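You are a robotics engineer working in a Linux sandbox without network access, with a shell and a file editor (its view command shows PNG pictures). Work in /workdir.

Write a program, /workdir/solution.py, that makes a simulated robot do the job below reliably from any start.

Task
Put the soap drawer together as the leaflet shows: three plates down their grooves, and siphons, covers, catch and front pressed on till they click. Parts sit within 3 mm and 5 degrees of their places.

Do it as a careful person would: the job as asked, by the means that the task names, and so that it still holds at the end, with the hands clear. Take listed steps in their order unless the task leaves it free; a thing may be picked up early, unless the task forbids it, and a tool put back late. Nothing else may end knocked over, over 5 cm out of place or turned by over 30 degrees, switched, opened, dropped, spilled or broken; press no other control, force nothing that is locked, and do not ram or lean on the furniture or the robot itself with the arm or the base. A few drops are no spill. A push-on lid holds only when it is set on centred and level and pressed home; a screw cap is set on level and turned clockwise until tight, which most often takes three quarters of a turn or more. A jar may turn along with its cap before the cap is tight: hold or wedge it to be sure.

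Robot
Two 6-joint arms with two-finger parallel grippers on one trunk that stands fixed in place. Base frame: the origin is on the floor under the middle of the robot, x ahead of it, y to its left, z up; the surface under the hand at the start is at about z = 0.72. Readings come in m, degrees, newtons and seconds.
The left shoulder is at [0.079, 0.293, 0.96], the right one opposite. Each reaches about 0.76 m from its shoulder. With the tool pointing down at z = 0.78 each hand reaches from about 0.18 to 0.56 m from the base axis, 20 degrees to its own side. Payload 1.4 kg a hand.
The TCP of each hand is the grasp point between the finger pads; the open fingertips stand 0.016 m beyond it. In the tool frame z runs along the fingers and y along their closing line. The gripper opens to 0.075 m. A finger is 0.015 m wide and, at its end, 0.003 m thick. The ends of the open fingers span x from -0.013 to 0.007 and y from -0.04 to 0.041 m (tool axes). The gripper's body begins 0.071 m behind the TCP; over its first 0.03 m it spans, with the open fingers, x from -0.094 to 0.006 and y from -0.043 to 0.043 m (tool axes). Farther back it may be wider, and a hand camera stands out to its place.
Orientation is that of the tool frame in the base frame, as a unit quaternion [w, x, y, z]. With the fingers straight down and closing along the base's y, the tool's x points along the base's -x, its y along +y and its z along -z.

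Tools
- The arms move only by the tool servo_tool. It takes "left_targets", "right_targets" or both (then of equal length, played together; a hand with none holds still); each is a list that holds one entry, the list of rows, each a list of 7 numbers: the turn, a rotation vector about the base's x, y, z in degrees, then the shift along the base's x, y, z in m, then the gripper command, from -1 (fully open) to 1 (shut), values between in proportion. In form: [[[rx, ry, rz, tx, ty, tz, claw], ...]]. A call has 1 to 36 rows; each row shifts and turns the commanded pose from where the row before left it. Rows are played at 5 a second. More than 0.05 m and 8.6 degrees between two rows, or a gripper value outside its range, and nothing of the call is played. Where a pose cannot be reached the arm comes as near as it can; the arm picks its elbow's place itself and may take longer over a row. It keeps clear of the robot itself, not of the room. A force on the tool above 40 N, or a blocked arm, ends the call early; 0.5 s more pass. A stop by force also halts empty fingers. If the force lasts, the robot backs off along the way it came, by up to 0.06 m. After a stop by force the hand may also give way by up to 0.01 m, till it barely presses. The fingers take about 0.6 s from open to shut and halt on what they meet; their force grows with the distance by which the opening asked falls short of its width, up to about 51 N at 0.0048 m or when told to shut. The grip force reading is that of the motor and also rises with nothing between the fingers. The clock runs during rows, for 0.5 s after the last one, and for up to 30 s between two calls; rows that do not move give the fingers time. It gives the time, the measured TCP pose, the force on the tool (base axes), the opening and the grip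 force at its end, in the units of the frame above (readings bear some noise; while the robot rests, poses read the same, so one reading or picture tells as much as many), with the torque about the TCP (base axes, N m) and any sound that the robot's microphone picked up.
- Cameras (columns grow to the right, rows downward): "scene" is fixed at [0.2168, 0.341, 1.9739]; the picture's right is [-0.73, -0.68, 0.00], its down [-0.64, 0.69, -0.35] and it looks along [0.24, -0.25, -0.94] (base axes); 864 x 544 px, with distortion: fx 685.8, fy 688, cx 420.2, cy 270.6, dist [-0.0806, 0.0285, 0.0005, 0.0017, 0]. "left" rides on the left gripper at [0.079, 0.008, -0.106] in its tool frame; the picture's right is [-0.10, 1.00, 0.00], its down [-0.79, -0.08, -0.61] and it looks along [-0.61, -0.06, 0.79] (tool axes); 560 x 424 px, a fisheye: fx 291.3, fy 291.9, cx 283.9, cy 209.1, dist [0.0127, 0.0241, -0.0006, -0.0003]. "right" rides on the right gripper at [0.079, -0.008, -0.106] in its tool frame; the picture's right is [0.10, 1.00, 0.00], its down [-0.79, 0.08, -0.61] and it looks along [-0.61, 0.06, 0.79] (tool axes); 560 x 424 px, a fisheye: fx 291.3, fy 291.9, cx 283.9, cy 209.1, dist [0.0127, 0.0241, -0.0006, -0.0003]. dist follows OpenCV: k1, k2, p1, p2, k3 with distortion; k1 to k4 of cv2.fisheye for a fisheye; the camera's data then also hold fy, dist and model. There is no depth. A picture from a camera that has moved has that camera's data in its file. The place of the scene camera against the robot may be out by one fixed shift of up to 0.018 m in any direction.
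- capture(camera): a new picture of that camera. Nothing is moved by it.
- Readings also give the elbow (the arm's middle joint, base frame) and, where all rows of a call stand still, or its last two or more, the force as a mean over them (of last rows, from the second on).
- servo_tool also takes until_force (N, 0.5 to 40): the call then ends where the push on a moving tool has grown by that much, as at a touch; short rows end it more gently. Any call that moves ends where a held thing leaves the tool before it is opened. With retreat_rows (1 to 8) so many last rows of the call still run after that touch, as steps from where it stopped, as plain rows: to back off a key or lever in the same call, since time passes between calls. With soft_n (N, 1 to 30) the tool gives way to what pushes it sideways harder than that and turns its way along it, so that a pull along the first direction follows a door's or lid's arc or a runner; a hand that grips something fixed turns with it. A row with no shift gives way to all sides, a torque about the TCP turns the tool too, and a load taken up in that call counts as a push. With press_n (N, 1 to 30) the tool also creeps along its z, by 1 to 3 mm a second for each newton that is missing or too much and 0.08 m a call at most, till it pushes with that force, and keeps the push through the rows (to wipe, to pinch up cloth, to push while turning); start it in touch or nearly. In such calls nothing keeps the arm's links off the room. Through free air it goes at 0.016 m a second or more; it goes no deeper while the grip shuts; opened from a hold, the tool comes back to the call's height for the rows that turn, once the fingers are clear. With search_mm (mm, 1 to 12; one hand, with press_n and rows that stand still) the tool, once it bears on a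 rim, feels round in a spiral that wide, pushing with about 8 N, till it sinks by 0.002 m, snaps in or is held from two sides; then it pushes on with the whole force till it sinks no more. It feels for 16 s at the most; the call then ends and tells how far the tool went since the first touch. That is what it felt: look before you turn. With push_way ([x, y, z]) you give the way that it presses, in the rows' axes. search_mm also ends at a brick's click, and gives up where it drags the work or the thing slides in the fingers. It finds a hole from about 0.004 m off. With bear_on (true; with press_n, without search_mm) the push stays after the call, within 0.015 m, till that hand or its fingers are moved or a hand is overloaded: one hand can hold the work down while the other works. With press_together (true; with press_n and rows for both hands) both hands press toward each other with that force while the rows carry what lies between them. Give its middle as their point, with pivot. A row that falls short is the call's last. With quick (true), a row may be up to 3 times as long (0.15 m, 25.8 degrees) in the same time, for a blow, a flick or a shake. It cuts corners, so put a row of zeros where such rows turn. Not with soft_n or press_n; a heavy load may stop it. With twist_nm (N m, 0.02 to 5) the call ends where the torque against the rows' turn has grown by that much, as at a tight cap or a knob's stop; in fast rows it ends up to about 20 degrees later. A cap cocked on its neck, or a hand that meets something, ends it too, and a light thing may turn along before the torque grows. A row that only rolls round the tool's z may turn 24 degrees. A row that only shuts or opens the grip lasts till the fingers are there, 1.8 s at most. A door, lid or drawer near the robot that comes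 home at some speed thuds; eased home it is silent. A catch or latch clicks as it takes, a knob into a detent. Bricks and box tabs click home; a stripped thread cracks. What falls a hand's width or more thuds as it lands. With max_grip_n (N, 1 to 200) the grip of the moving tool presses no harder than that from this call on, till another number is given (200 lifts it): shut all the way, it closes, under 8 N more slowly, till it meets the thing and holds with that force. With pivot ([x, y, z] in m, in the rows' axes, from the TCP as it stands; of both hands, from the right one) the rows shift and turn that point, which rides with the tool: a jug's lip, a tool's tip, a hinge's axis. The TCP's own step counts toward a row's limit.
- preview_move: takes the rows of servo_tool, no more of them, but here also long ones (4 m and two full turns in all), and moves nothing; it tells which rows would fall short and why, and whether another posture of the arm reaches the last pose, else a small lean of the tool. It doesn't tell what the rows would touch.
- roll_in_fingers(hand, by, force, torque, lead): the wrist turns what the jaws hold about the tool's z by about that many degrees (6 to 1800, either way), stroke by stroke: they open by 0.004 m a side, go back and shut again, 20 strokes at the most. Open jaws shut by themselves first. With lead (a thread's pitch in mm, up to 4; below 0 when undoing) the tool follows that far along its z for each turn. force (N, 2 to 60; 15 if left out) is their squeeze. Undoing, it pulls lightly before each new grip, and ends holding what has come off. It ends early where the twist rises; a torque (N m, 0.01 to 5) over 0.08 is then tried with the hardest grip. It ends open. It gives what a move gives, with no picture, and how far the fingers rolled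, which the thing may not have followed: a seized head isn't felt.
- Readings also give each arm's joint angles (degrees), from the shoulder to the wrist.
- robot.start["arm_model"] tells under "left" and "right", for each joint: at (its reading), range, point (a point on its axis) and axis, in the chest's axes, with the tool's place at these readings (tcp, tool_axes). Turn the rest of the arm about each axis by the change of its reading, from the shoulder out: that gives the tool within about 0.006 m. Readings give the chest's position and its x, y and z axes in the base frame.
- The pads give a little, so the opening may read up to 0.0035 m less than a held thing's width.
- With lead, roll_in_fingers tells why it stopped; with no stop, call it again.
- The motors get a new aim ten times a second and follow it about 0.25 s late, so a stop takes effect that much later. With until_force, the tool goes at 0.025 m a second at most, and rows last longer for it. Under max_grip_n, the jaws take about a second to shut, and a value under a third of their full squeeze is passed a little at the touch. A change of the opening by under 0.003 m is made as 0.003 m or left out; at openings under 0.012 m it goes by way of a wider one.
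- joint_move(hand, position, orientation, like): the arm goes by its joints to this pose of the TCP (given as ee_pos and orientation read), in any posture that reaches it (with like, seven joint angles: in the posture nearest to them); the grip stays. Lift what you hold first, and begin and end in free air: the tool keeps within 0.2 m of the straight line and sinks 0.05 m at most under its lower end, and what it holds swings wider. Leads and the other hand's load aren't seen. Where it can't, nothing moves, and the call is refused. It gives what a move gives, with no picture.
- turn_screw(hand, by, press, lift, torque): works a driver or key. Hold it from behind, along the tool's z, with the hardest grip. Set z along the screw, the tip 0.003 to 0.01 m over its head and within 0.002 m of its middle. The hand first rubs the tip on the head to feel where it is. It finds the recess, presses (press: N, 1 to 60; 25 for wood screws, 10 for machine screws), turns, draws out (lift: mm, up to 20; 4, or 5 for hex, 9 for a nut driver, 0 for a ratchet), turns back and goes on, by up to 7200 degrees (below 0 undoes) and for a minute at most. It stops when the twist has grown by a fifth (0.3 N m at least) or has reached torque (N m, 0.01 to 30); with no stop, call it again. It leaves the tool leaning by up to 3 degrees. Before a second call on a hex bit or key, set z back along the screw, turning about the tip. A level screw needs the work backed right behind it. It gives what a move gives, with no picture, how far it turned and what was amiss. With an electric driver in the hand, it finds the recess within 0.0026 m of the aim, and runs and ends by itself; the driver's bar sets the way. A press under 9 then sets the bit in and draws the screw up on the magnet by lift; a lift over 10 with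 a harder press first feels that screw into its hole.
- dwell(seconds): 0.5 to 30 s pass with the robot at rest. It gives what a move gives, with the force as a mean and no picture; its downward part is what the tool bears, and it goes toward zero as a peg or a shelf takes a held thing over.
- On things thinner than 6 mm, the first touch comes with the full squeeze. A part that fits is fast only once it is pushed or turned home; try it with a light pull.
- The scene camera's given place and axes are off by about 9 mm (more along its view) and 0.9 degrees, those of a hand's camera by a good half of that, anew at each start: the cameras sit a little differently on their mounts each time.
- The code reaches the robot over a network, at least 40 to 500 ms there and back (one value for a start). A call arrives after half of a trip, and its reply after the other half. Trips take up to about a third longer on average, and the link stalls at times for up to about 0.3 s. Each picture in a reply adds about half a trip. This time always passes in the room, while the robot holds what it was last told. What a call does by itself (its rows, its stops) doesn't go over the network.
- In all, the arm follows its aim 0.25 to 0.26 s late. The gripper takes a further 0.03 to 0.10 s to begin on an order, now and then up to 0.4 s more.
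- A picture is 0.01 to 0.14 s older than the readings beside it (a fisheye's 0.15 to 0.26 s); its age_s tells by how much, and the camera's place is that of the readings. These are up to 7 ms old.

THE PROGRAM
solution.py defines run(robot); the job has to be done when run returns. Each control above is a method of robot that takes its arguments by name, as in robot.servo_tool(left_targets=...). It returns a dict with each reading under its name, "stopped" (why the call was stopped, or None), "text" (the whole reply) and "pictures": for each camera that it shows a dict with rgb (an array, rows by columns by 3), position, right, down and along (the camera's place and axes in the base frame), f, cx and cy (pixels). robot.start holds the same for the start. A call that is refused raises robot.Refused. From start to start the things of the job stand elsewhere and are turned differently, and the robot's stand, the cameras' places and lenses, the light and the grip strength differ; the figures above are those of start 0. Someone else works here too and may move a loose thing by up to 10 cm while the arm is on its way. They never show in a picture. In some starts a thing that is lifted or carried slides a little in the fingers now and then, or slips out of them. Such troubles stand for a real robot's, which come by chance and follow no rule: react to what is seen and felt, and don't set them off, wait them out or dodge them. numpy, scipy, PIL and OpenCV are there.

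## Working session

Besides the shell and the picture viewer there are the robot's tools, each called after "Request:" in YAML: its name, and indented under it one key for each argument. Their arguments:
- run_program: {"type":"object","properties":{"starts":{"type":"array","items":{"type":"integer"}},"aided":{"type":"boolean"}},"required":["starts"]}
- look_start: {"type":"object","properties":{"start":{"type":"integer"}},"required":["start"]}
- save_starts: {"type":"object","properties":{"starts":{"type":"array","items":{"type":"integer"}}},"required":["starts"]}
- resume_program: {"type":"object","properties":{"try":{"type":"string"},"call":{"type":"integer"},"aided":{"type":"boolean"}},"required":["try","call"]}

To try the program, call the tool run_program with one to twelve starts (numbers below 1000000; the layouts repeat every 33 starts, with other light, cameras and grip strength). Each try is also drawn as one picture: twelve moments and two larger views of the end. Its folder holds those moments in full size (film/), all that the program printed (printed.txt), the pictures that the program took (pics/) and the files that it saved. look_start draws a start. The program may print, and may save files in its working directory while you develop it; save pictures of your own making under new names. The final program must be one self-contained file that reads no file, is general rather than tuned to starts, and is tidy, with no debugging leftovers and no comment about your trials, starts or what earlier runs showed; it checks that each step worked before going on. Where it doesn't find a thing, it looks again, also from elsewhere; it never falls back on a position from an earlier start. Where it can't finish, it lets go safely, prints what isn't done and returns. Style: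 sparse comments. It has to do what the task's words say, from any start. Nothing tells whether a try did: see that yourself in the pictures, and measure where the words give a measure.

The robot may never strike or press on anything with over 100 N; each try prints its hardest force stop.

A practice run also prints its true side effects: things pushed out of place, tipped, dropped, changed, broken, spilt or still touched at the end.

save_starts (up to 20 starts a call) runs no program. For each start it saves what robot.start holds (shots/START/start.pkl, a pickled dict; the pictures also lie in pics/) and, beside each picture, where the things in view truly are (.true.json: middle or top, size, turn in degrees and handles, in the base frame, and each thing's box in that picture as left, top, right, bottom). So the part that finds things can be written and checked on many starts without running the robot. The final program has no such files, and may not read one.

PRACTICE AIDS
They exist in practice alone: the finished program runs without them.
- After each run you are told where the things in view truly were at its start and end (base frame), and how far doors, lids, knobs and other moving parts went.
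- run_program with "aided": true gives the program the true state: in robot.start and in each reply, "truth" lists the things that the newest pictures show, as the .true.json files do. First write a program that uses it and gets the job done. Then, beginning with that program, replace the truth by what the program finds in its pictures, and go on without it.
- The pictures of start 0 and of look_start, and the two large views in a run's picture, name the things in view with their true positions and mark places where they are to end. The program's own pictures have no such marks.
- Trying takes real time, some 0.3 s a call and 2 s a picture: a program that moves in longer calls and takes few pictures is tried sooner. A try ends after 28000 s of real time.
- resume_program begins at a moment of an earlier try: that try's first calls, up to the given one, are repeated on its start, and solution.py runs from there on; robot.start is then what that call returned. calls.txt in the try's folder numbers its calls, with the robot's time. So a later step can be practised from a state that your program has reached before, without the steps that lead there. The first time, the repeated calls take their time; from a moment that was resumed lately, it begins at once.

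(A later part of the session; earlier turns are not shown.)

```bash
cd /workdir && cp -r src src_027b && cat src/a_geom.py src/b_kin.py src/c_shape.py src/d_parts.py src/e_view.py
```

```text
"""Puts the soap drawer together.

Models of the parts are matched to the pictures. The drawer is brought to where both hands reach it, each part is led
into its seat by sight and pressed till it clicks, and the drawer is put back on the board.
"""
import itertools
from collections import namedtuple

import cv2
import numpy as np
from scipy.linalg import block_diag
from scipy.optimize import least_squares
from scipy.spatial import ConvexHull
from scipy.spatial.transform import Rotation

EX, EY, EZ = np.eye(3)


def unit(v):
    v = np.asarray(v, float)
    return v / np.maximum(np.linalg.norm(v, axis=-1, keepdims=True), 1e-12)


def rot(axis, degrees):
    return Rotation.from_rotvec(np.multiply.outer(np.radians(degrees), unit(axis))).as_matrix()


def exp_rot(v):
    return Rotation.from_rotvec(v).as_matrix()


def log_rot(R):
    return Rotation.from_matrix(R).as_rotvec()


def facing(z):
    """Axes whose third points this way."""
    z = unit(z)
    x = unit(np.cross(np.eye(3)[np.abs(z).argmin()], z))
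    return np.stack([x, np.cross(z, x), z], 1)


def pose(R=np.eye(3), p=(0, 0, 0)):
    R, p = np.asarray(R, float), np.asarray(p, float)
    T = np.zeros(np.broadcast_shapes(R.shape[:-2], p.shape[:-1]) + (4, 4))
    T[..., :3, :3], T[..., :3, 3], T[..., 3, 3] = R, p, 1
    return T


def inv(T):
    Rt = np.swapaxes(T[..., :3, :3], -1, -2)
    return pose(Rt, -(Rt @ T[..., :3, 3:])[..., 0])


def apply(T, points):
    """Points (n, 3) or (3,) through one pose or a stack of poses."""
    points = np.asarray(points, float)
    if points.ndim == 1:
        return T[..., :3, :3] @ points + T[..., :3, 3]
    return points @ np.swapaxes(T[..., :3, :3], -1, -2) + T[..., None, :3, 3]


def shifted(T, by):
    return pose(T[..., :3, :3], T[..., :3, 3] + by)


def gap(A, B):
    """Distance (m) and angle (degrees) between poses."""
    trace = np.einsum('...ij,...ij->...', A[..., :3, :3], B[..., :3, :3])
    return np.linalg.norm(A[..., :3, 3] - B[..., :3, 3], axis=-1), np.degrees(np.arccos(np.clip((trace - 1) / 2, -1, 1)))


def heading(T):
    return np.degrees(np.arctan2(T[1, 0], T[0, 0]))


def blend(A, B, s):
    turn = log_rot(B[:3, :3] @ A[:3, :3].T)
    return pose(exp_rot(np.multiply.outer(s, turn)) @ A[:3, :3], A[:3, 3] + np.multiply.outer(s, B[:3, 3] - A[:3, 3]))


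def wrap(degrees):
    return (degrees + 180) % 360 - 180


def nudged(T, twist):
    return pose(exp_rot(twist[:3]) @ T[:3, :3], T[:3, 3] + twist[3:])


def twist_between(A, B):
    return np.r_[log_rot(B[:3, :3] @ A[:3, :3].T), B[:3, 3] - A[:3, 3]]


def doubt(degrees, millimetres):
    """The covariance of a twist, from its spreads."""
    return np.diag(np.r_[np.radians(degrees) * np.ones(3), np.ones(3) * millimetres / 1000] ** 2)


class Frame:
    """A pose with its covariance, both against the frame that it rides on, if any."""

    def __init__(self, local=None, parent=None):
        self.local, self.parent, self.cov = local, parent, doubt(0.1, 0.1)

    @property
    def T(self):
        return self.local if self.parent is None else self.parent.T @ self.local

    @T.setter
    def T(self, T):
        self.local = T if self.parent is None else inv(self.parent.T) @ T

    def attach(self, parent):
        T, self.parent = self.T, parent
        self.T = T

    def loosen(self, degrees, millimetres, centre=None):
        """Adds doubt, for turns about a point of the parent frame."""
        lever = np.eye(6)
        if centre is not None:
            lever[3:, :3] = np.cross(np.eye(3), self.local[:3, 3] - centre).T
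        self.cov = self.cov + lever @ doubt(degrees, millimetres) @ lever.T

    def chain(self):
        return [self] + (self.parent.chain() if self.parent else [])
class Kinematics:
    """Closed-form kinematics of one arm: a turning base, three parallel hinges and a two-axis wrist."""

    def __init__(self, model, chest):
        keep = [0, 1, 3, 4, 5, 6]
        self.at = np.array(model['at'])[keep]
        self.range = np.array(model['range'])[keep] + [3, -3]
        self.point = np.array(model['point'])[keep] + chest
        self.axis = unit(np.array(model['axis'])[keep])
        self.tool = pose(Rotation.from_matrix(np.array(model['tool_axes']).T).as_matrix(), np.array(model['tcp']) + chest)
        P, A = self.point, self.axis
        wrist = P[4] + A[4] * ((P[5] - P[4]) @ A[4])
        self.wrist = apply(inv(self.tool), wrist)
        self.shoulder = np.linalg.norm((P[1] - P[0])[:2]), P[1][2]
        self.links = [np.linalg.norm(b - a) for a, b in ((P[1], P[2]), (P[2], P[3]), (P[3], wrist))]
        self.zero = self._angles(self.tool)[0]
        self.sign = np.sign(wrap(self._angles(self.forward(self.at + 1))[0] - self.zero))

    def forward(self, q):
        T = np.eye(4)
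        for point, axis, turn in zip(self.point, self.axis, np.moveaxis(q - self.at, -1, 0)):
            R = rot(axis, turn)
            T = T @ pose(R, point - R @ point)
        return T @ self.tool

    def _angles(self, T):
        upper, fore, short = self.links
        x, z = T[..., :3, 0], T[..., :3, 2]
        wrist = apply(T, self.wrist)
        out = unit((wrist - self.point[0]) * [1, 1, 0])
        side = np.cross(EZ, out)
        dot = lambda a, b: (a * b).sum(-1)
        link = unit(z - side * dot(z, side)[..., None])
        hinge = wrist - short * link
        r, h = dot(hinge - self.point[0], out) - self.shoulder[0], hinge[..., 2] - self.shoulder[1]
        d = np.hypot(r, h)
        lift = np.arctan2(h, r) + np.arccos(np.clip((upper ** 2 + d ** 2 - fore ** 2) / (2 * upper * d), -1, 1))
        bend = np.arccos(np.clip((d ** 2 - upper ** 2 - fore ** 2) / (2 * upper * fore), -1, 1))
        pitch = np.arctan2(dot(link, out), -link[..., 2])
        pin = np.cross(side, link)
        angles = np.stack([np.arctan2(out[..., 1], out[..., 0]), lift, bend, pitch - lift + bend,
                           np.arcsin(np.clip(dot(z, side), -1, 1)), np.arctan2(dot(np.cross(pin, x), z), dot(pin, x))], -1)
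        elbow = (self.point[0] * [1, 1, 0] + out * (self.shoulder[0] + upper * np.cos(lift))[..., None]
                 + EZ * (self.shoulder[1] + upper * np.sin(lift))[..., None])
        return np.degrees(angles), upper + fore - d, np.stack([elbow, hinge, wrist], -2)

    def solve(self, T, offset=np.zeros(6)):
        """Joint angles, room to the nearest limit (degrees, below 0 if out of reach) and the arm's bends."""
        angles, slack, bends = self._angles(T)
        middle = self.range.mean(1)
        q = middle + wrap(self.at + self.sign * (angles - self.zero) - middle)
        room = np.minimum(q - offset - self.range[:, 0], self.range[:, 1] - q + offset).min(-1)
        bend = angles[..., 2] - max(0, self.sign[2] * offset[2])
        return q, np.minimum(room, np.where(slack > 0, bend, 1000 * slack) - 8), bends
def box(x0, x1, y0, y1, z0, z1):
    return np.array(list(itertools.product((x0, x1), (y0, y1), (z0, z1))), float)


def rounded(x0, x1, y0, y1, z0, z1, radius):
    core = box(x0 + radius, x1 - radius, y0 + radius, y1 - radius, z0 + radius, z1 - radius)
    bulges = np.full((3, 3), 0.27) + 0.73 * np.eye(3), np.full((3, 3), 0.73) - 0.46 * np.eye(3)
    return np.vstack([core + radius * np.sign(core - core.mean(0)) * b for b in np.vstack(bulges)])


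def cylinder(radius, z0, z1, x=0, y=0, sides=24):
    a = np.arange(sides) * 2 * np.pi / sides
    return np.array([(x + radius * np.cos(t), y + radius * np.sin(t), z) for z in (z0, z1) for t in a])


def prism(outline, y0, y1):
    return np.array([(x, y, z) for y in (y0, y1) for x, z in outline], float)


class Shape:
    """A union of convex pieces, given by their corners in millimetres, with points along its edges."""

    def __init__(self, pieces, step=2.0, holes=()):
        self.pieces = [np.asarray(p, float) / 1000 for p in pieces]
        self.corners, self.step = np.vstack(self.pieces), step / 1000
        self.low, self.high = self.corners.min(0), self.corners.max(0)
        self.middle, self.radius = (self.low + self.high) / 2, np.linalg.norm(self.high - self.low) / 2
        planes, rows, count = [], [], 0
        for piece in self.pieces:
            hull = ConvexHull(piece)
            planes.append(np.unique(hull.equations.round(7), axis=0))
            for f, (simplex, others) in enumerate(zip(hull.simplices, hull.neighbors)):
                for k, g in enumerate(others):
                    m, n = hull.equations[f, :3], hull.equations[g, :3]
                    if f < g and m @ n < 0.9999:
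                        i, j = np.delete(simplex, k)
                        if np.cross(m, n) @ (piece[j] - piece[i]) < 0:
                            i, j = j, i
                        parts = max(1, round(np.linalg.norm(piece[j] - piece[i]) * 1000 / step))
                        rows += [(count + i, count + j, (s + 0.5) / parts, *m, *n) for s in range(parts)]
            count += len(piece)
        self.planes = np.vstack(planes).astype(np.float32)
        self.first = np.cumsum([0] + [len(p) for p in planes[:-1]])
        rows = np.array(rows)
        a, b, m, n = self.corners[rows[:, 0].astype(int)], self.corners[rows[:, 1].astype(int)], rows[:, 3:6], rows[:, 6:9]
        points, along = a + rows[:, 2:3] * (b - a), unit(b - a)
        probes = (m + 0.3 * np.cross(m, along), n - 0.3 * np.cross(n, along), unit(m + n))
        free = np.all([self.distance(points + 1e-4 * p) > 0 for p in probes], axis=0)
        self.points, self.along, self.faces = points[free], along[free], np.stack([m, n], 1)[free]
        self.solid = len(self.points)
        out = cylinder(1, 0, 0, sides=36)[:36]
        self.holes = [(radius * out + [x, 0, z]) / 1000 for x, z, radius in holes]
        for hole in self.holes:
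            self.points = np.vstack([self.points, hole])
            self.along = np.vstack([self.along, np.cross(EZ, -out)])
            self.faces = np.vstack([self.faces, np.stack([0 * out + EZ, -out], 1)])

    def distance(self, points):
        heights = self.planes[:, :3] @ points.T.astype(np.float32) + self.planes[:, 3:]
        return np.min([h.max(0) for h in np.split(heights, self.first[1:])], axis=0)

    def hit(self, origin, rays):
        """The multiple of each ray at which it first enters the shape."""
        out = np.full(len(rays), np.inf)
        way = self.middle - origin
        ahead = rays @ way
        near = np.maximum(ahead, 0) ** 2 > (way @ way - self.radius ** 2) * (rays * rays).sum(1)
        if near.any():
            rate = self.planes[:, :3] @ rays[near].T.astype(np.float32) + np.float32(1e-12)
            t = -(self.planes[:, :3] @ origin.astype(np.float32) + self.planes[:, 3])[:, None] / rate
            enter = np.array([e.max(0) for e in np.split(np.where(rate < 0, t, 0), self.first[1:])])
            leave = np.array([e.min(0) for e in np.split(np.where(rate > 0, t, 1e9), self.first[1:])])
            out[near] = np.where(enter < leave, enter, np.inf).min(0)
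        return out
def drawer_pieces():
    pieces = [box(-95, 95, -66, 66, 0, 3), box(-1.5, 1.5, -66, -9, 0, 48), box(95, 115, 13, 41, 0, 36),
              np.vstack([box(102.7, 109.3, 21.8, 32.2, 36, 48), box(104.4, 107.6, 23.5, 30.5, 36, 50)])]
    pieces += [box(-95, 95, y - 1.5, y + 1.5, 0, 48) for y in (-64.5, -9.5, 64.5)]
    pieces += [box(x - 1.5, x + 1.5, -66, 66, 0, 48) for x in (-93.5, 93.5)]
    pieces += [np.vstack([cylinder(5, 0, 36, x, -37), cylinder(3.6, 0, 37.5, x, -37)]) for x in POSTS]
    for x, s, y in itertools.product(GROOVES, (-1, 1), (-8, 58)):
        pieces.append(prism([(x + s * d, z) for d, z in ((1.9, 0), (5.5, 0), (5.5, 46), (4.6, 46), (1.9, 43.3))], y, y + 5))
    for y in (-42, 42):
        pieces += [box(-102, -99, y - 8, y + 8, 0, 43), box(-102, -95, y - 2.5, y + 2.5, 0, 43)]
    return pieces


def front_pieces():
    pieces = [rounded(-4.8, 5, -76, 76, 0, 68, 2), rounded(-16.7, -12.5, -40, 40, 0, 24, 1.2), box(-16, -4.8, -40, 40, 0, 5)]
    for y, s in itertools.product((-42, 42), (-1, 1)):
        pieces += [box(5, 12, y + 9 * s, y + 12 * s, 0, 46), box(9, 12, y + 3.6 * s, y + 12 * s, 0, 46)]
    return pieces


def plate_shape(gap, legs):
    pieces = [box(-1.6, 1.6, -35, 35, gap, 44), rounded(-2.4, 2.4, -13.8, 13.8, 43, 64, 1)]
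    return Shape(pieces + [box(-1.6, 1.6, y - half, y + half, 0, gap + 1) for y, half in legs])


# Millimetres. Every part's axes are those of the drawer once it is home: x to the back, y to the left, z up.
GROOVES, POSTS = (-34, 18, 70), (-26.5, 66.5)
DRAWER = Shape(drawer_pieces(), 3)
BOARD = Shape([box(-156, 156, -326, 326, -0.3, 0.5)], 8)
PLATE = plate_shape(0, [])
GATE = plate_shape(5.4, [(-31, 4), (31, 4)])
COMB = plate_shape(32, [(-31, 4), (31, 4)] + [(y, 1.6) for y in range(-21, 22, 7)])
COVER = Shape([box(-45.8, 45.8, -27.5, 27.5, 5.7, 9), rounded(-3.9, 1.1, -13, 13, 7, 25, 1)]
              + [np.vstack([box(-44, 44, 23 * s, 25.8 * s, 2.5, 5.7), box(-44, 44, 23 * s, 24 * s, 0, 5.7)]) for s in (-1, 1)],
              holes=[(20, 9, 10), (-24, 9, 13)])
SIPHON = Shape([np.vstack([cylinder(8.55, 0, 55.2), cylinder(7, 0, 57)]),
                np.vstack([cylinder(13.1, 33.6, 34.8), cylinder(8, 32.2, 36.2)])], 1.5)
CATCH = Shape([prism([(7.45, 0), (-7.45, 0), (-7.45, 31.2), (-4, 31.2), (7.45, 21.6)], -9.45, 9.45)], 1)
FRONT = Shape(front_pieces(), 2.5)
RACK = Shape([box(2.3 * s, 8.5 * s, -38, 38, 0, 12) for s in (-1, 1)], 4)
PEG = Shape([cylinder(4.6, 0, 12.8)])
RACKS, PEGS = ((-71.5, -149.7), (-71.5, -261.7), (-14.5, -204.7)), ((-9.5, 140), (-9.5, 202))
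SLAB = Shape([box(-160, 160, -330, 330, -50, 0)], 100)
LEAFLET = Shape([box(185, 400, -300, 300, 0, 280)], 100)
LAUNDRY = Shape([box(-130, 200, -650, -385, 0, 100)], 100)
def white_balance(picture):
    """Gains that take out a camera's colour cast, judged by the green of the board."""
    small = cv2.resize(np.asarray(picture['rgb'], np.float32), None, fx=0.25, fy=0.25, interpolation=cv2.INTER_AREA)
    h, s, v = np.moveaxis(cv2.cvtColor(small, cv2.COLOR_RGB2HSV), -1, 0)
    green = small[(h > 75) & (h < 150) & (s > 0.2) & (s < 0.5) & (v > 20) & (v < 140)]
    if len(green) < 150:
        return np.ones(3)
    return np.clip(np.array([0.7, 1, 0.765]) / np.median(green / green[:, 1:2], axis=0), 0.75, 1.35)


class View(Frame):
    """One picture of a hand's camera, with its fisheye lens and its pose."""

    def __init__(self, picture, gain=1):
        self.rgb = np.float32(gain) * np.asarray(picture['rgb'], np.float32)
        self.size = np.array(self.rgb.shape[1::-1])
        self.focal = np.array([picture['f'], picture['fy']])
        self.centre = np.array([picture['cx'], picture['cy']])
        self.dist = np.array(picture['dist'], float)
        axes = np.stack([picture['right'], picture['down'], picture['along']], 1)
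        super().__init__(pose(Rotation.from_matrix(axes).as_matrix(), picture['position']))
        self.robot = []

    def lens(self, p):
        k = self.dist
        r = np.maximum(np.hypot(p[..., 0], p[..., 1]), 1e-9)
        t = np.minimum(np.arctan2(r, p[..., 2]), 1.7)
        s = t * t
        xy = p[..., :2] * (t * (1 + s * (k[0] + s * (k[1] + s * (k[2] + s * k[3])))) / r)[..., None]
        return xy * self.focal + self.centre

    def project(self, points):
        T = self.T
        return self.lens((points - T[:3, 3]) @ T[:3, :3])

    def rays(self, pixels):
        xy = ((np.asarray(pixels, float) - self.centre) / self.focal).reshape(-1, 1, 2)
        xy = cv2.fisheye.undistortPoints(xy, np.eye(3), self.dist).reshape(-1, 2)
        return unit(np.c_[xy, np.ones(len(xy))]) @ self.T[:3, :3].T

    def on_level(self, pixels, z):
        rays = self.rays(pixels)
        return self.T[:3, 3] + rays * ((z - self.T[2, 3]) / np.minimum(rays[:, 2:], -1e-3))

    def inside(self, pixels, border=3):
        return ((pixels >= border) & (pixels <= self.size - 1 - border)).all(-1)


def sample(image, pixels):
    grid = pixels.reshape(len(pixels), -1, 2).astype(np.float32)
    values = cv2.remap(image, grid, None, cv2.INTER_LINEAR, borderMode=cv2.BORDER_REPLICATE)
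    return values.reshape(pixels.shape[:-1] + image.shape[2:])
```

```bash
cd /workdir && cat src/f_fit.py src/g_arm.py
```

```text
# Hue, its half range, lowest and highest saturation, lowest and highest brightness.
COLOURS = {
    'red': (1, 11, 0.5, 2, 20, 999), 'orange': (22, 9, 0.64, 2, 20, 999), 'yellow': (55, 17, 0.42, 2, 30, 999),
    'teal': (168, 15, 0.33, 2, 15, 999), 'blue': (218, 16, 0.4, 2, 15, 999), 'pink': (316, 44, 0.09, 0.6, 45, 999),
    'green': (133, 22, 0.16, 0.6, 12, 190), 'white': (0, 200, -1, 0.17, 55, 999), 'grey': (0, 200, -1, 0.2, 15, 145),
    'wood': (34, 16, 0.22, 0.8, 20, 999)}


def likeness(rgb, colour, glare=1):
    """How well colours (0 to 255) match a named one, from 0 to 1. With glare, paler and brighter ones pass too."""
    hue, spread, s0, s1, v0, v1 = COLOURS[colour]
    if colour == 'grey':
        # The divider is bluish where it is bright, and the table is not.
        v1 = v1 * np.interp(rgb[..., 2] / (rgb[..., 0] + 1), [0.88, 0.97, 1.03], [0.6, 1, 1.4])
    s0, v1 = s0 / glare, v1 * glare ** 0.6
    hsv = cv2.cvtColor(np.ascontiguousarray(rgb, np.float32).reshape(-1, 1, 3), cv2.COLOR_RGB2HSV).reshape(rgb.shape)
    h, s, v = np.moveaxis(hsv, -1, 0)
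    margins = (spread - np.abs(wrap(h - hue))) / 8, (s - s0) / 0.12, (s1 - s) / 0.12, (v - v0) / 16, (v1 - v) / 30
    return np.clip(np.min(margins, axis=0) + 0.5, 0, 1)


class Body(Frame):
    def __init__(self, name, shape, colour, local=None, parent=None):
        super().__init__(local, parent)
        self.name, self.shape, self.colour = name, shape, colour
        self.astray = False

    def frozen(self):
        return Body(self.name, self.shape, self.colour, self.T)

    def hit(self, origin, rays):
        T = self.T
        return self.shape.hit((origin - T[:3, 3]) @ T[:3, :3], rays @ T[:3, :3])

    def distance(self, points):
        """Distance of points from the body; from afar, that from its bounding box."""
        local = apply(inv(self.T), points)
        d = np.linalg.norm(np.maximum(np.maximum(self.shape.low - local, local - self.shape.high), 0), axis=1)
        near = d < 0.02
        if near.any():
            exact = self.shape.distance(local[near])
            d[near] = np.where(d[near] > 0, np.maximum(d[near], exact), exact)
        return d

    @property
    def middle(self):
        return apply(self.T, self.shape.middle)


class Edges:
    """The edge points of a body that a view should show, and where the picture has them."""

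    def __init__(self, view, body, others=(), most=600):
        self.view, self.body = view, body
        shape, R, eye = body.shape, body.T[:3, :3], view.T[:3, 3]
        points = apply(body.T, shape.points)
        facing = np.einsum('nkj,nj->nk', shape.faces @ R.T, unit(eye - points))
        contour = facing.prod(1) < 0
        sharp = (shape.faces[:, 0] * shape.faces[:, 1]).sum(1) < 0.8
        index = np.flatnonzero((contour | (sharp & (facing.min(1) > 0.15))) & view.inside(view.project(points)))
        stride = len(index) // (2 * most) + 1
        index = index[::stride]
        rays = points[index] + 2e-4 * shape.faces[index].sum(1) @ R.T - eye
        for other in [body] + [o for o in others if o is not body]:
            clear = other.hit(eye, rays) > 1 - (0 if other is body else 0.002 / np.linalg.norm(rays, axis=1))
            index, rays = index[clear], rays[clear]
        self.index, points = index, points[index]
        self.weight = np.zeros(len(index))
        if not len(index):
            return
        self.found = pixels = view.project(points)
        tangent = (view.project(points + 1e-4 * shape.along[index] @ R.T) - pixels) * shape.step / 1e-4
        self.length = np.linalg.norm(tangent, axis=1) * stride
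        self.normal = unit(tangent)[:, ::-1] * [-1, 1] * np.where(facing[index, :1] > facing[index, 1:], 1, -1)
        beyond = np.isinf(body.hit(eye, view.rays(pixels + 1.5 * self.normal)))
        self.outline = contour[index] & (beyond | (index >= shape.solid))
        height = np.where(facing[index] > 0, shape.faces[index] @ R[2], 0)
        upper = (height[:, 0] - height[:, 1]) * np.sign(facing[index, 0] - facing[index, 1])
        self.lit = np.where(np.abs(upper) > 0.7, np.sign(upper), 0) * (shape is not BOARD)
        # White shows against a pale table by its bright top faces, any other colour by its outline.
        self.plain = self.lit != 0 if body.colour == 'white' else self.outline

    def search(self, reach):
        """Looks along each normal, which points away from the face seen best, for the likeliest edge."""
        if not len(self.index):
            return self
        pixels = self.view.project(apply(self.body.T, self.body.shape.points[self.index]))
        offsets = np.arange(-reach - 2, reach + 2.1, 0.5)
        grid = pixels[:, None] + offsets[:, None] * self.normal[:, None]
        side = (self.normal[:, ::-1] * [-1, 1])[:, None]
        rgb = sum(sample(self.view.rgb, grid + s * side) for s in (-1, 0, 1)) / 3
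        like = likeness(rgb, self.body.colour)
        loose = np.maximum(like, 0.6 * likeness(rgb, self.body.colour, glare=2))
        inner, outer = np.maximum(loose[:, :-8], loose[:, 2:-6]), like[:, 8:]
        if self.body.colour == 'grey':
            blue = rgb[..., 2] / (rgb[..., 1] + 5)
            outer = outer * np.clip(1 - (blue[:, :-8] - blue[:, 8:]) / 0.1, 0, 1)
        step = rgb[:, 2:-4] - rgb[:, 4:-2]
        size = np.linalg.norm(step, axis=2)
        before, here, after = size[:, :-2], size[:, 1:-1], size[:, 2:]
        strength = here ** 2 / (here ** 2 + (6 + 0.12 * rgb[:, 4:-4].max(2)) ** 2)
        shading = np.where(step[:, 1:-1].sum(2) * self.lit[:, None] < 0, 0.1, np.where(self.lit, 0.8, 0.4)[:, None])
        merit = strength * np.where(self.outline[:, None], inner * (1 - 0.8 * outer), shading * np.minimum(inner, outer))
        if self.body.colour == 'white':
            merit[self.plain] = (strength * shading * np.where(self.lit[:, None] > 0, inner, outer))[self.plain]
        merit *= (here >= before) & (here > after)
        best = np.arange(len(pixels)), (merit * np.exp(-0.7 * (offsets[4:-4] / reach) ** 2)).argmax(1)
        fraction = (after[best] - before[best]) / np.maximum(2 * (2 * here[best] - before[best] - after[best]), 1e-6)
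        self.found = pixels + self.normal * (offsets[4:-4][best[1]] + 0.5 * np.clip(fraction, -1, 1))[:, None]
        self.weight, self.reach = merit[best], reach
        return self

    def residuals(self, frees=()):
        """Misses in pixels, and how they change with the twist of each free frame."""
        points = apply(self.body.T, self.body.shape.points[self.index])
        miss = ((self.view.project(points + 1e-5 * np.eye(4, 3)[:, None]) - self.found) * self.normal).sum(-1)
        slope, J = (miss[:3] - miss[3]).T / 1e-5, np.zeros((len(points), 6 * len(frees)))
        for k, frame in enumerate(frees):
            sign = (frame in self.body.chain()) - (frame in self.view.chain())
            if sign:
                axes = sign * (frame.parent.T[:3, :3] if frame.parent else np.eye(3))
                J[:, 6 * k:6 * k + 6] = np.c_[np.cross(points - frame.T[:3, 3], slope) @ axes, slope @ axes]
        return miss[3], J


Match = namedtuple('Match', 'share due')


def fit(frees, views, bodies, reaches, others=(), guesses=None):
    """Moves the free frames, each within its covariance, till the bodies' edges lie on those in the pictures."""
    starts = [f.local for f in frees]
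    for frame, local in (guesses or {}).items():
        frame.local = local
    prior = block_diag(*[f.cov for f in frees])
    stiffness = np.linalg.inv(prior)
    for reach in reaches:
        groups = [Edges(v, b, [*bodies, *others, *v.robot]) for v in views for b in bodies]
        groups = [e for e in groups if len(e.index)]
        for e in groups:
            J = e.residuals(frees)[1]
            e.search(min(reach, 3 + int(3 * np.sqrt((J @ prior * J).sum(1).max()))))
        for _ in range(3):
            H, g = stiffness.copy(), stiffness @ np.concatenate([twist_between(s, f.local) for s, f in zip(starts, frees)])
            for e in groups:
                miss, J = e.residuals(frees)
                w = e.weight * np.where(e.plain | (e.reach < 6), 1, 0.1) / (1 + (2 * miss / e.reach) ** 2) ** 2
                w *= np.minimum(e.length / 8, 1) / (0.3 + 0.08 * reach) ** 2
                H += J.T @ (J * w[:, None])
                g += J.T @ (w * miss)
            for f, step in zip(frees, np.linalg.solve(H, -g).reshape(-1, 6)):
                f.local = nudged(f.local, step)
    cov = np.linalg.inv(H)
    for k, f in enumerate(frees):
        f.cov = cov[6 * k:6 * k + 6, 6 * k:6 * k + 6]
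    return groups


def match(groups, bodies=None):
    """How many edge points should show plainly, and the share of them that do."""
    groups = [e for e in groups if bodies is None or e.body in bodies]
    met = [((np.abs(e.residuals()[0]) < 1.2) & (e.weight > 0.1))[e.outline | (e.lit != 0)] for e in groups]
    met = np.concatenate(met + [[False]])
    return Match(met.mean(), len(met))


def best_turn(view, bodies):
    """The pose of a view, turned by up to some degrees, in which the bodies' outlines best enclose their colours."""
    grid = itertools.product(np.arange(-11, 11.1), np.arange(-11, 11.1), np.arange(-8, 8.1, 2))
    turns = exp_rot(np.radians(list(grid)))
    score = -1e-3 * np.linalg.norm(turns - np.eye(3), axis=(1, 2))
    for body in bodies:
        e = Edges(view, body, bodies + view.robot, 150)
        if len(e.index) and e.outline.any():
            pixels, normal = view.project(apply(body.T, body.shape.points[e.index[e.outline]])), e.normal[e.outline]
            like = cv2.GaussianBlur(likeness(view.rgb, body.colour), (0, 0), 2)
            for side in (-1, 1):
                rays = view.rays(pixels + 3 * side * normal) @ view.T[:3, :3]
                score -= side * sample(like, view.lens(rays @ turns)).sum(1)
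    return view.T @ pose(turns[score.argmax()])
def finger(side):
    sections = [box(back, 6.8, side * inner, side * outer, z, z) for z, back, inner, outer in (
        (16, -4, 0, 3), (-2, -23, 0, 6), (-16, -40, 1, 10), (-30, -58, 2, 16), (-44, -92, 3, 22), (-62, -94, 3, 25))]
    return Shape([np.vstack(pair) for pair in zip(sections, sections[1:])], 3)


def thinned(points):
    """Fewer points, the sparser the farther they are from the fingertips."""
    kept = []
    for p in points[np.argsort(-points[:, 2], kind='stable')]:
        if not kept or np.linalg.norm(np.array(kept) - p, axis=1).min() > min(0.002 + 0.2 * (0.016 - p[2]), 0.018):
            kept.append(p)
    return np.array(kept)


FINGERS = finger(1), finger(-1)
PALM = Shape([box(-94, 7, -45, 45, -88, -58), cylinder(31, -230, -85, -44, sides=8), box(-98, -70, -18, 18, -115, -85),
              np.vstack([box(-15, -15, -8, 8, -125, -110), box(85, 85, -8, 8, -135, -120)])], 6)
CAMERA = Shape([box(-15, 15, -15, 15, -30, -2)], 15)
BERTH = Shape([box(-120, 33, -71, 71, -115, -45), cylinder(65, -260, -85, -44, sides=8), box(-15, 110, -35, 35, -160, -90)], 100)
STAND = [Shape([piece], 100)
         for piece in (box(-200, 182, -420, 420, 700, 872), *(cylinder(85, 800, 975, 60, y, 8) for y in (-300, 300)))]
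LIMB = Shape([cylinder(42, -30, 290, sides=8)], 100)
FINGER_POINTS = thinned(np.vstack([FINGERS[0].corners, FINGERS[0].points]))
PALM_POINTS = thinned(np.vstack([PALM.corners, PALM.points]))
DOWN = np.diag([-1.0, 1, -1])
TIP, PADS = EZ * 0.016, EZ * 0.008
WIDE = 0.075
STIFFNESS = np.array([250, 240, 200, 16, 16, 20])


class Trouble(Exception):
    """A step didn't work; the job looks again and goes on from what it finds."""


class Arm(Frame):
    """One arm, as its tool's true frame: a Kalman filter learns from pictures how that differs from the readings."""

    # Joint offsets (degrees), the twist of the base, sag of the three hinges (degrees a metre), a passing twist of the tool.
    SPREAD = np.r_[1.5, 2, 2.5, 4, 3, 4, 0.008, 0.008, 0.015, 0.025, 0.025, 0.012, [2.5] * 3, [0.007] * 3, [0.0018] * 3]

    def __init__(self, link, name):
        super().__init__()
        self.link, self.name = link, name
        self.side = 1 if name == 'left' else -1
        self.kin = Kinematics(link.state['arm_model'][name], np.array(link.state['chest position']))
        self.camera = inv(self.read) @ View(link.state['pictures'][name]).T
        self.home = pose(rot(EZ, 50 * self.side) @ DOWN, (0.22, 0.54 * self.side, 0.94))
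        self.gain = np.ones(3)
        self.error, self.error_cov = np.zeros(21), np.diag(self.SPREAD ** 2)
        self.seen_at = self.kin.solve(self.read)[0]
        self.order, self.opening = self.read, WIDE
        self.touched, self.grip = False, None
        self.local = self.read

    @property
    def read(self):
        w, x, y, z = self.link.state[self.name + '_orientation']
        return pose(Rotation.from_quat([x, y, z, w]).as_matrix(), self.link.state[self.name + '_ee_pos'])

    @property
    def width(self):
        return self.link.state[self.name + '_grip_width']

    @property
    def force(self):
        return np.array(self.link.state[self.name + '_contact_force'])

    @property
    def other(self):
        return next(arm for arm in self.link.arms if arm is not self)

    def _fade(self, q):
        return np.r_[np.ones(15), np.full(6, np.exp(-np.linalg.norm(q - self.seen_at) / 60))]

    def _model(self, read, errors):
        q, _, bends = self.kin.solve(read)
        out = np.linalg.norm((np.vstack([self.kin.point[0], bends]) - self.kin.point[0])[:, :2], axis=1)
        offsets = errors[:, :6].copy()
        offsets[:, 1:4] += errors[:, 12:15] * (out[3] - out[:3] - [0.4, 0.25, 0]) * [3, 3, 8]
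        T = pose(exp_rot(errors[:, 6:9]), errors[:, 9:12]) @ self.kin.forward(q + offsets) @ inv(self.kin.forward(q)) @ read
        return pose(exp_rot(errors[:, 15:18]) @ T[:, :3, :3], T[:, :3, 3] + errors[:, 18:])

    def true(self, read):
        return self._model(read, (self.error * self._fade(self.kin.solve(read)[0]))[None])[0]

    @property
    def base(self):
        return nudged(np.eye(4), self.error[6:12])

    def aim(self, T):
        """The reading at which the tool truly is at T."""
        read = T
        for _ in range(5):
            read = read @ inv(self.true(read)) @ T
        return read

    def solve(self, T):
        return self.kin.solve(inv(self.base) @ T, self.error[:6])

    def expect(self):
        """Sets the tool's pose and covariance as they are before a picture is matched."""
        q = self.kin.solve(self.read)[0]
        fade = self._fade(q)
        self.error = self.error * fade
        self.error_cov = self.error_cov * np.outer(fade, fade) + np.diag(self.SPREAD ** 2 * (1 - fade ** 2))
        self.error_cov[15:, 15:] += doubt(0.2, 1.2) + self.touched * doubt(1, 3)
        self.seen_at, self.touched = q, False
        tools = self._model(self.read, self.error + np.eye(22, 21) * self.SPREAD * 0.01)
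        self.slope = np.array([twist_between(tools[-1], T) for T in tools[:-1]]).T / (self.SPREAD * 0.01)
        self.local, self.cov = tools[-1], self.slope @ self.error_cov @ self.slope.T

    def learn(self):
        before = self.slope @ self.error_cov @ self.slope.T
        gain = self.error_cov @ self.slope.T @ np.linalg.inv(before)
        for _ in range(3):
            self.error = self.error + gain @ twist_between(self.true(self.read), self.local)
        self.error_cov = self.error_cov - gain @ (before - self.cov) @ gain.T

    def hand(self, frame, width):
        fingers = [Body('finger', f, None, pose(p=EY * s * width / 2), frame) for f, s in zip(FINGERS, (1, -1))]
        return fingers + [Body('palm', PALM, None, np.eye(4), frame), Body('camera', CAMERA, None, self.camera, frame)]

    def limbs(self, T):
        joints = [self.kin.point[1], *self.solve(T)[2][:2]]
        return [Body('limb', LIMB, None, pose(facing(b - a), a)) for a, b in zip(joints, joints[1:])]

    def bodies(self):
        return self.hand(self, self.width) + self.limbs(self.T)

    def points(self, width):
        """Points on the hand in the tool's frame, for one opening or several, and the room that each should be given."""
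        one = FINGER_POINTS + np.multiply.outer(width, EY / 2)[..., None, :]
        rest = np.vstack([PALM_POINTS, apply(self.camera, CAMERA.points), apply(self.camera, CAMERA.corners)])
        room = 0.0012 + 0.05 * np.linalg.norm(np.vstack([FINGER_POINTS, FINGER_POINTS, rest]) - TIP, axis=1)
        return np.concatenate([one, one * [1, -1, 1], np.broadcast_to(rest, one.shape[:-2] + rest.shape)], -2), room

    def forearm(self, T):
        bends = self.solve(T)[2]
        s = np.linspace(0, 1, 6)[:, None]
        return np.concatenate([bends[..., :1, :] * (1 - s) + bends[..., 1:2, :] * s, bends[..., 2:, :]], -2)

    def play(self, orders):
        """Leads the commanded pose through these poses, one a row, and tells whether it got there."""
        orders = np.concatenate([self.order[None], orders])
        turns = np.degrees(log_rot(orders[1:, :3, :3] @ np.swapaxes(orders[:-1, :3, :3], 1, 2)))
        rows = np.c_[turns, np.diff(orders[:, :3, 3], axis=0), np.full(len(turns), 1 - 2 * self.opening / WIDE)]
        self.order = orders[-1]
        for some in np.array_split(rows, (len(rows) + 35) // 36):
            reply = self.link.call('servo_tool', **{self.name + '_targets': [some.tolist()]})
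            if reply['stopped'] or 'out of reach' in reply['text']:
                self.order = self.read
                return False
        return True

    def steer(self, order, step=0.01):
        distance, angle = gap(self.order, order)
        rows = int(max(distance / step, angle / 4)) + 1
        return self.play(blend(self.order, order, np.arange(1, rows + 1) / rows))

    def nudge(self, T, share=1.0, step=0.004):
        """Moves the command by what the tool lacks of T, which also takes up sag and friction."""
        return self.steer(nudged(self.order, share * twist_between(self.read, self.aim(T))), step)

    def push(self, order, force):
        """Winds up the soft joints so that the tool, which rests on something at this command, pushes by that much more."""
        q = self.kin.solve(order)[0]
        tools = self.kin.forward(q + 0.01 * np.eye(7, 6))
        torques = (tools[:6, :3, 3] - tools[6, :3, 3]) @ force / np.radians(0.01)
        self.touched = True
        return self.steer(self.kin.forward(q + np.degrees(torques / STIFFNESS)) @ inv(tools[6]) @ order, 0.004)

    def lower(self, depth):
        """Sinks by this much at most, till the load rests."""
        for _ in range(round(depth / 0.004)):
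            height = self.read[2, 3]
            self.steer(shifted(self.order, -EZ * 0.004))
            if height - self.read[2, 3] < 0.002:
                break

    def route(self, waypoints):
        """Commanded poses, a row apart, as the joints turn evenly from waypoint to waypoint."""
        stops = [self.kin.solve(read)[0] for read in [self.order] + [self.aim(T) for T in waypoints]]
        stops = np.clip(stops, *self.kin.range.T)
        q = np.vstack([np.linspace(a, b, 40) for a, b in zip(stops, stops[1:])])
        dense = self.kin.forward(q)
        distance, angle = gap(dense[1:], dense[:-1])
        effort = np.r_[0, np.cumsum(np.maximum(distance / 0.025, angle / 5) + 1e-6)]
        s = np.linspace(0, 1, int(effort[-1]) + 3)[1:]
        return self.kin.forward(np.stack([np.interp(s * s * (3 - 2 * s) * effort[-1], effort, column) for column in q.T], 1))

    def set_opening(self, opening):
        if opening != self.opening:
            self.opening = opening
            self.play(np.array([self.order] * 2))

    def view(self):
        view = View(self.link.picture(self.name), self.gain)
        view.local, view.parent = self.camera, self
        view.robot = self.bodies() + self.other.bodies()
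        return view

    def calibrate(self):
        """Finds the camera's true place on the hand from the fingertips, seen against the bare table."""
        tips, seen = [], []
        for opening in (0.025, WIDE):
            self.set_opening(opening)
            self.link.call('dwell', seconds=0.5)
            view = self.view()
            view.parent = None
            pair = np.array([TIP + [0.0065, s * (self.width / 2 + 0.0017), 0] for s in (-1, 1)])
            left, top = (view.project(pair).min(0) - 40).astype(int)
            right, bottom = (view.project(pair).max(0) + 40).astype(int)
            grey = view.rgb[top:bottom, left:right].mean(2)
            labels = cv2.connectedComponents(np.uint8(grey < 0.6 * np.median(grey)))[1]
            blobs = [np.argwhere(labels == k)[:, ::-1] for k in set(labels[-1]) - {0}]
            blobs = [b for b in blobs if len(b) > 30]
            if len(blobs) != 2:
                return False
            seen += sorted((left + b[b[:, 1] <= b[0, 1] + 1, 0].mean(), top + b[0, 1] - 0.3) for b in blobs)
            tips += list(pair)
        best = least_squares(lambda shift: (view.project(np.array(tips) - shift / 1000) - seen).ravel(), np.zeros(3))
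        if np.abs(best.fun).max() > 1.5:
            return False
        self.camera = shifted(self.camera, best.x / 1000)
        return True


class Link:
    """The robot, and the readings that it gave last."""

    def __init__(self, robot, on_click):
        self.robot, self.state, self.on_click = robot, dict(robot.start), on_click
        self.arms = [Arm(self, 'left'), Arm(self, 'right')]

    def call(self, tool, **arguments):
        try:
            reply = getattr(self.robot, tool)(**arguments)
        except self.robot.Refused as refusal:
            raise Trouble(f'{tool} was refused: {refusal}') from None
        self.state.update(reply)
        for arm in self.arms:
            arm.local = arm.true(arm.read)
        if any(line.startswith('heard') and ('snap' in line or 'click' in line) for line in reply['text'].splitlines()):
            self.on_click()
        return reply

    def picture(self, camera):
        return self.call('capture', camera=camera)['pictures'][camera]
```

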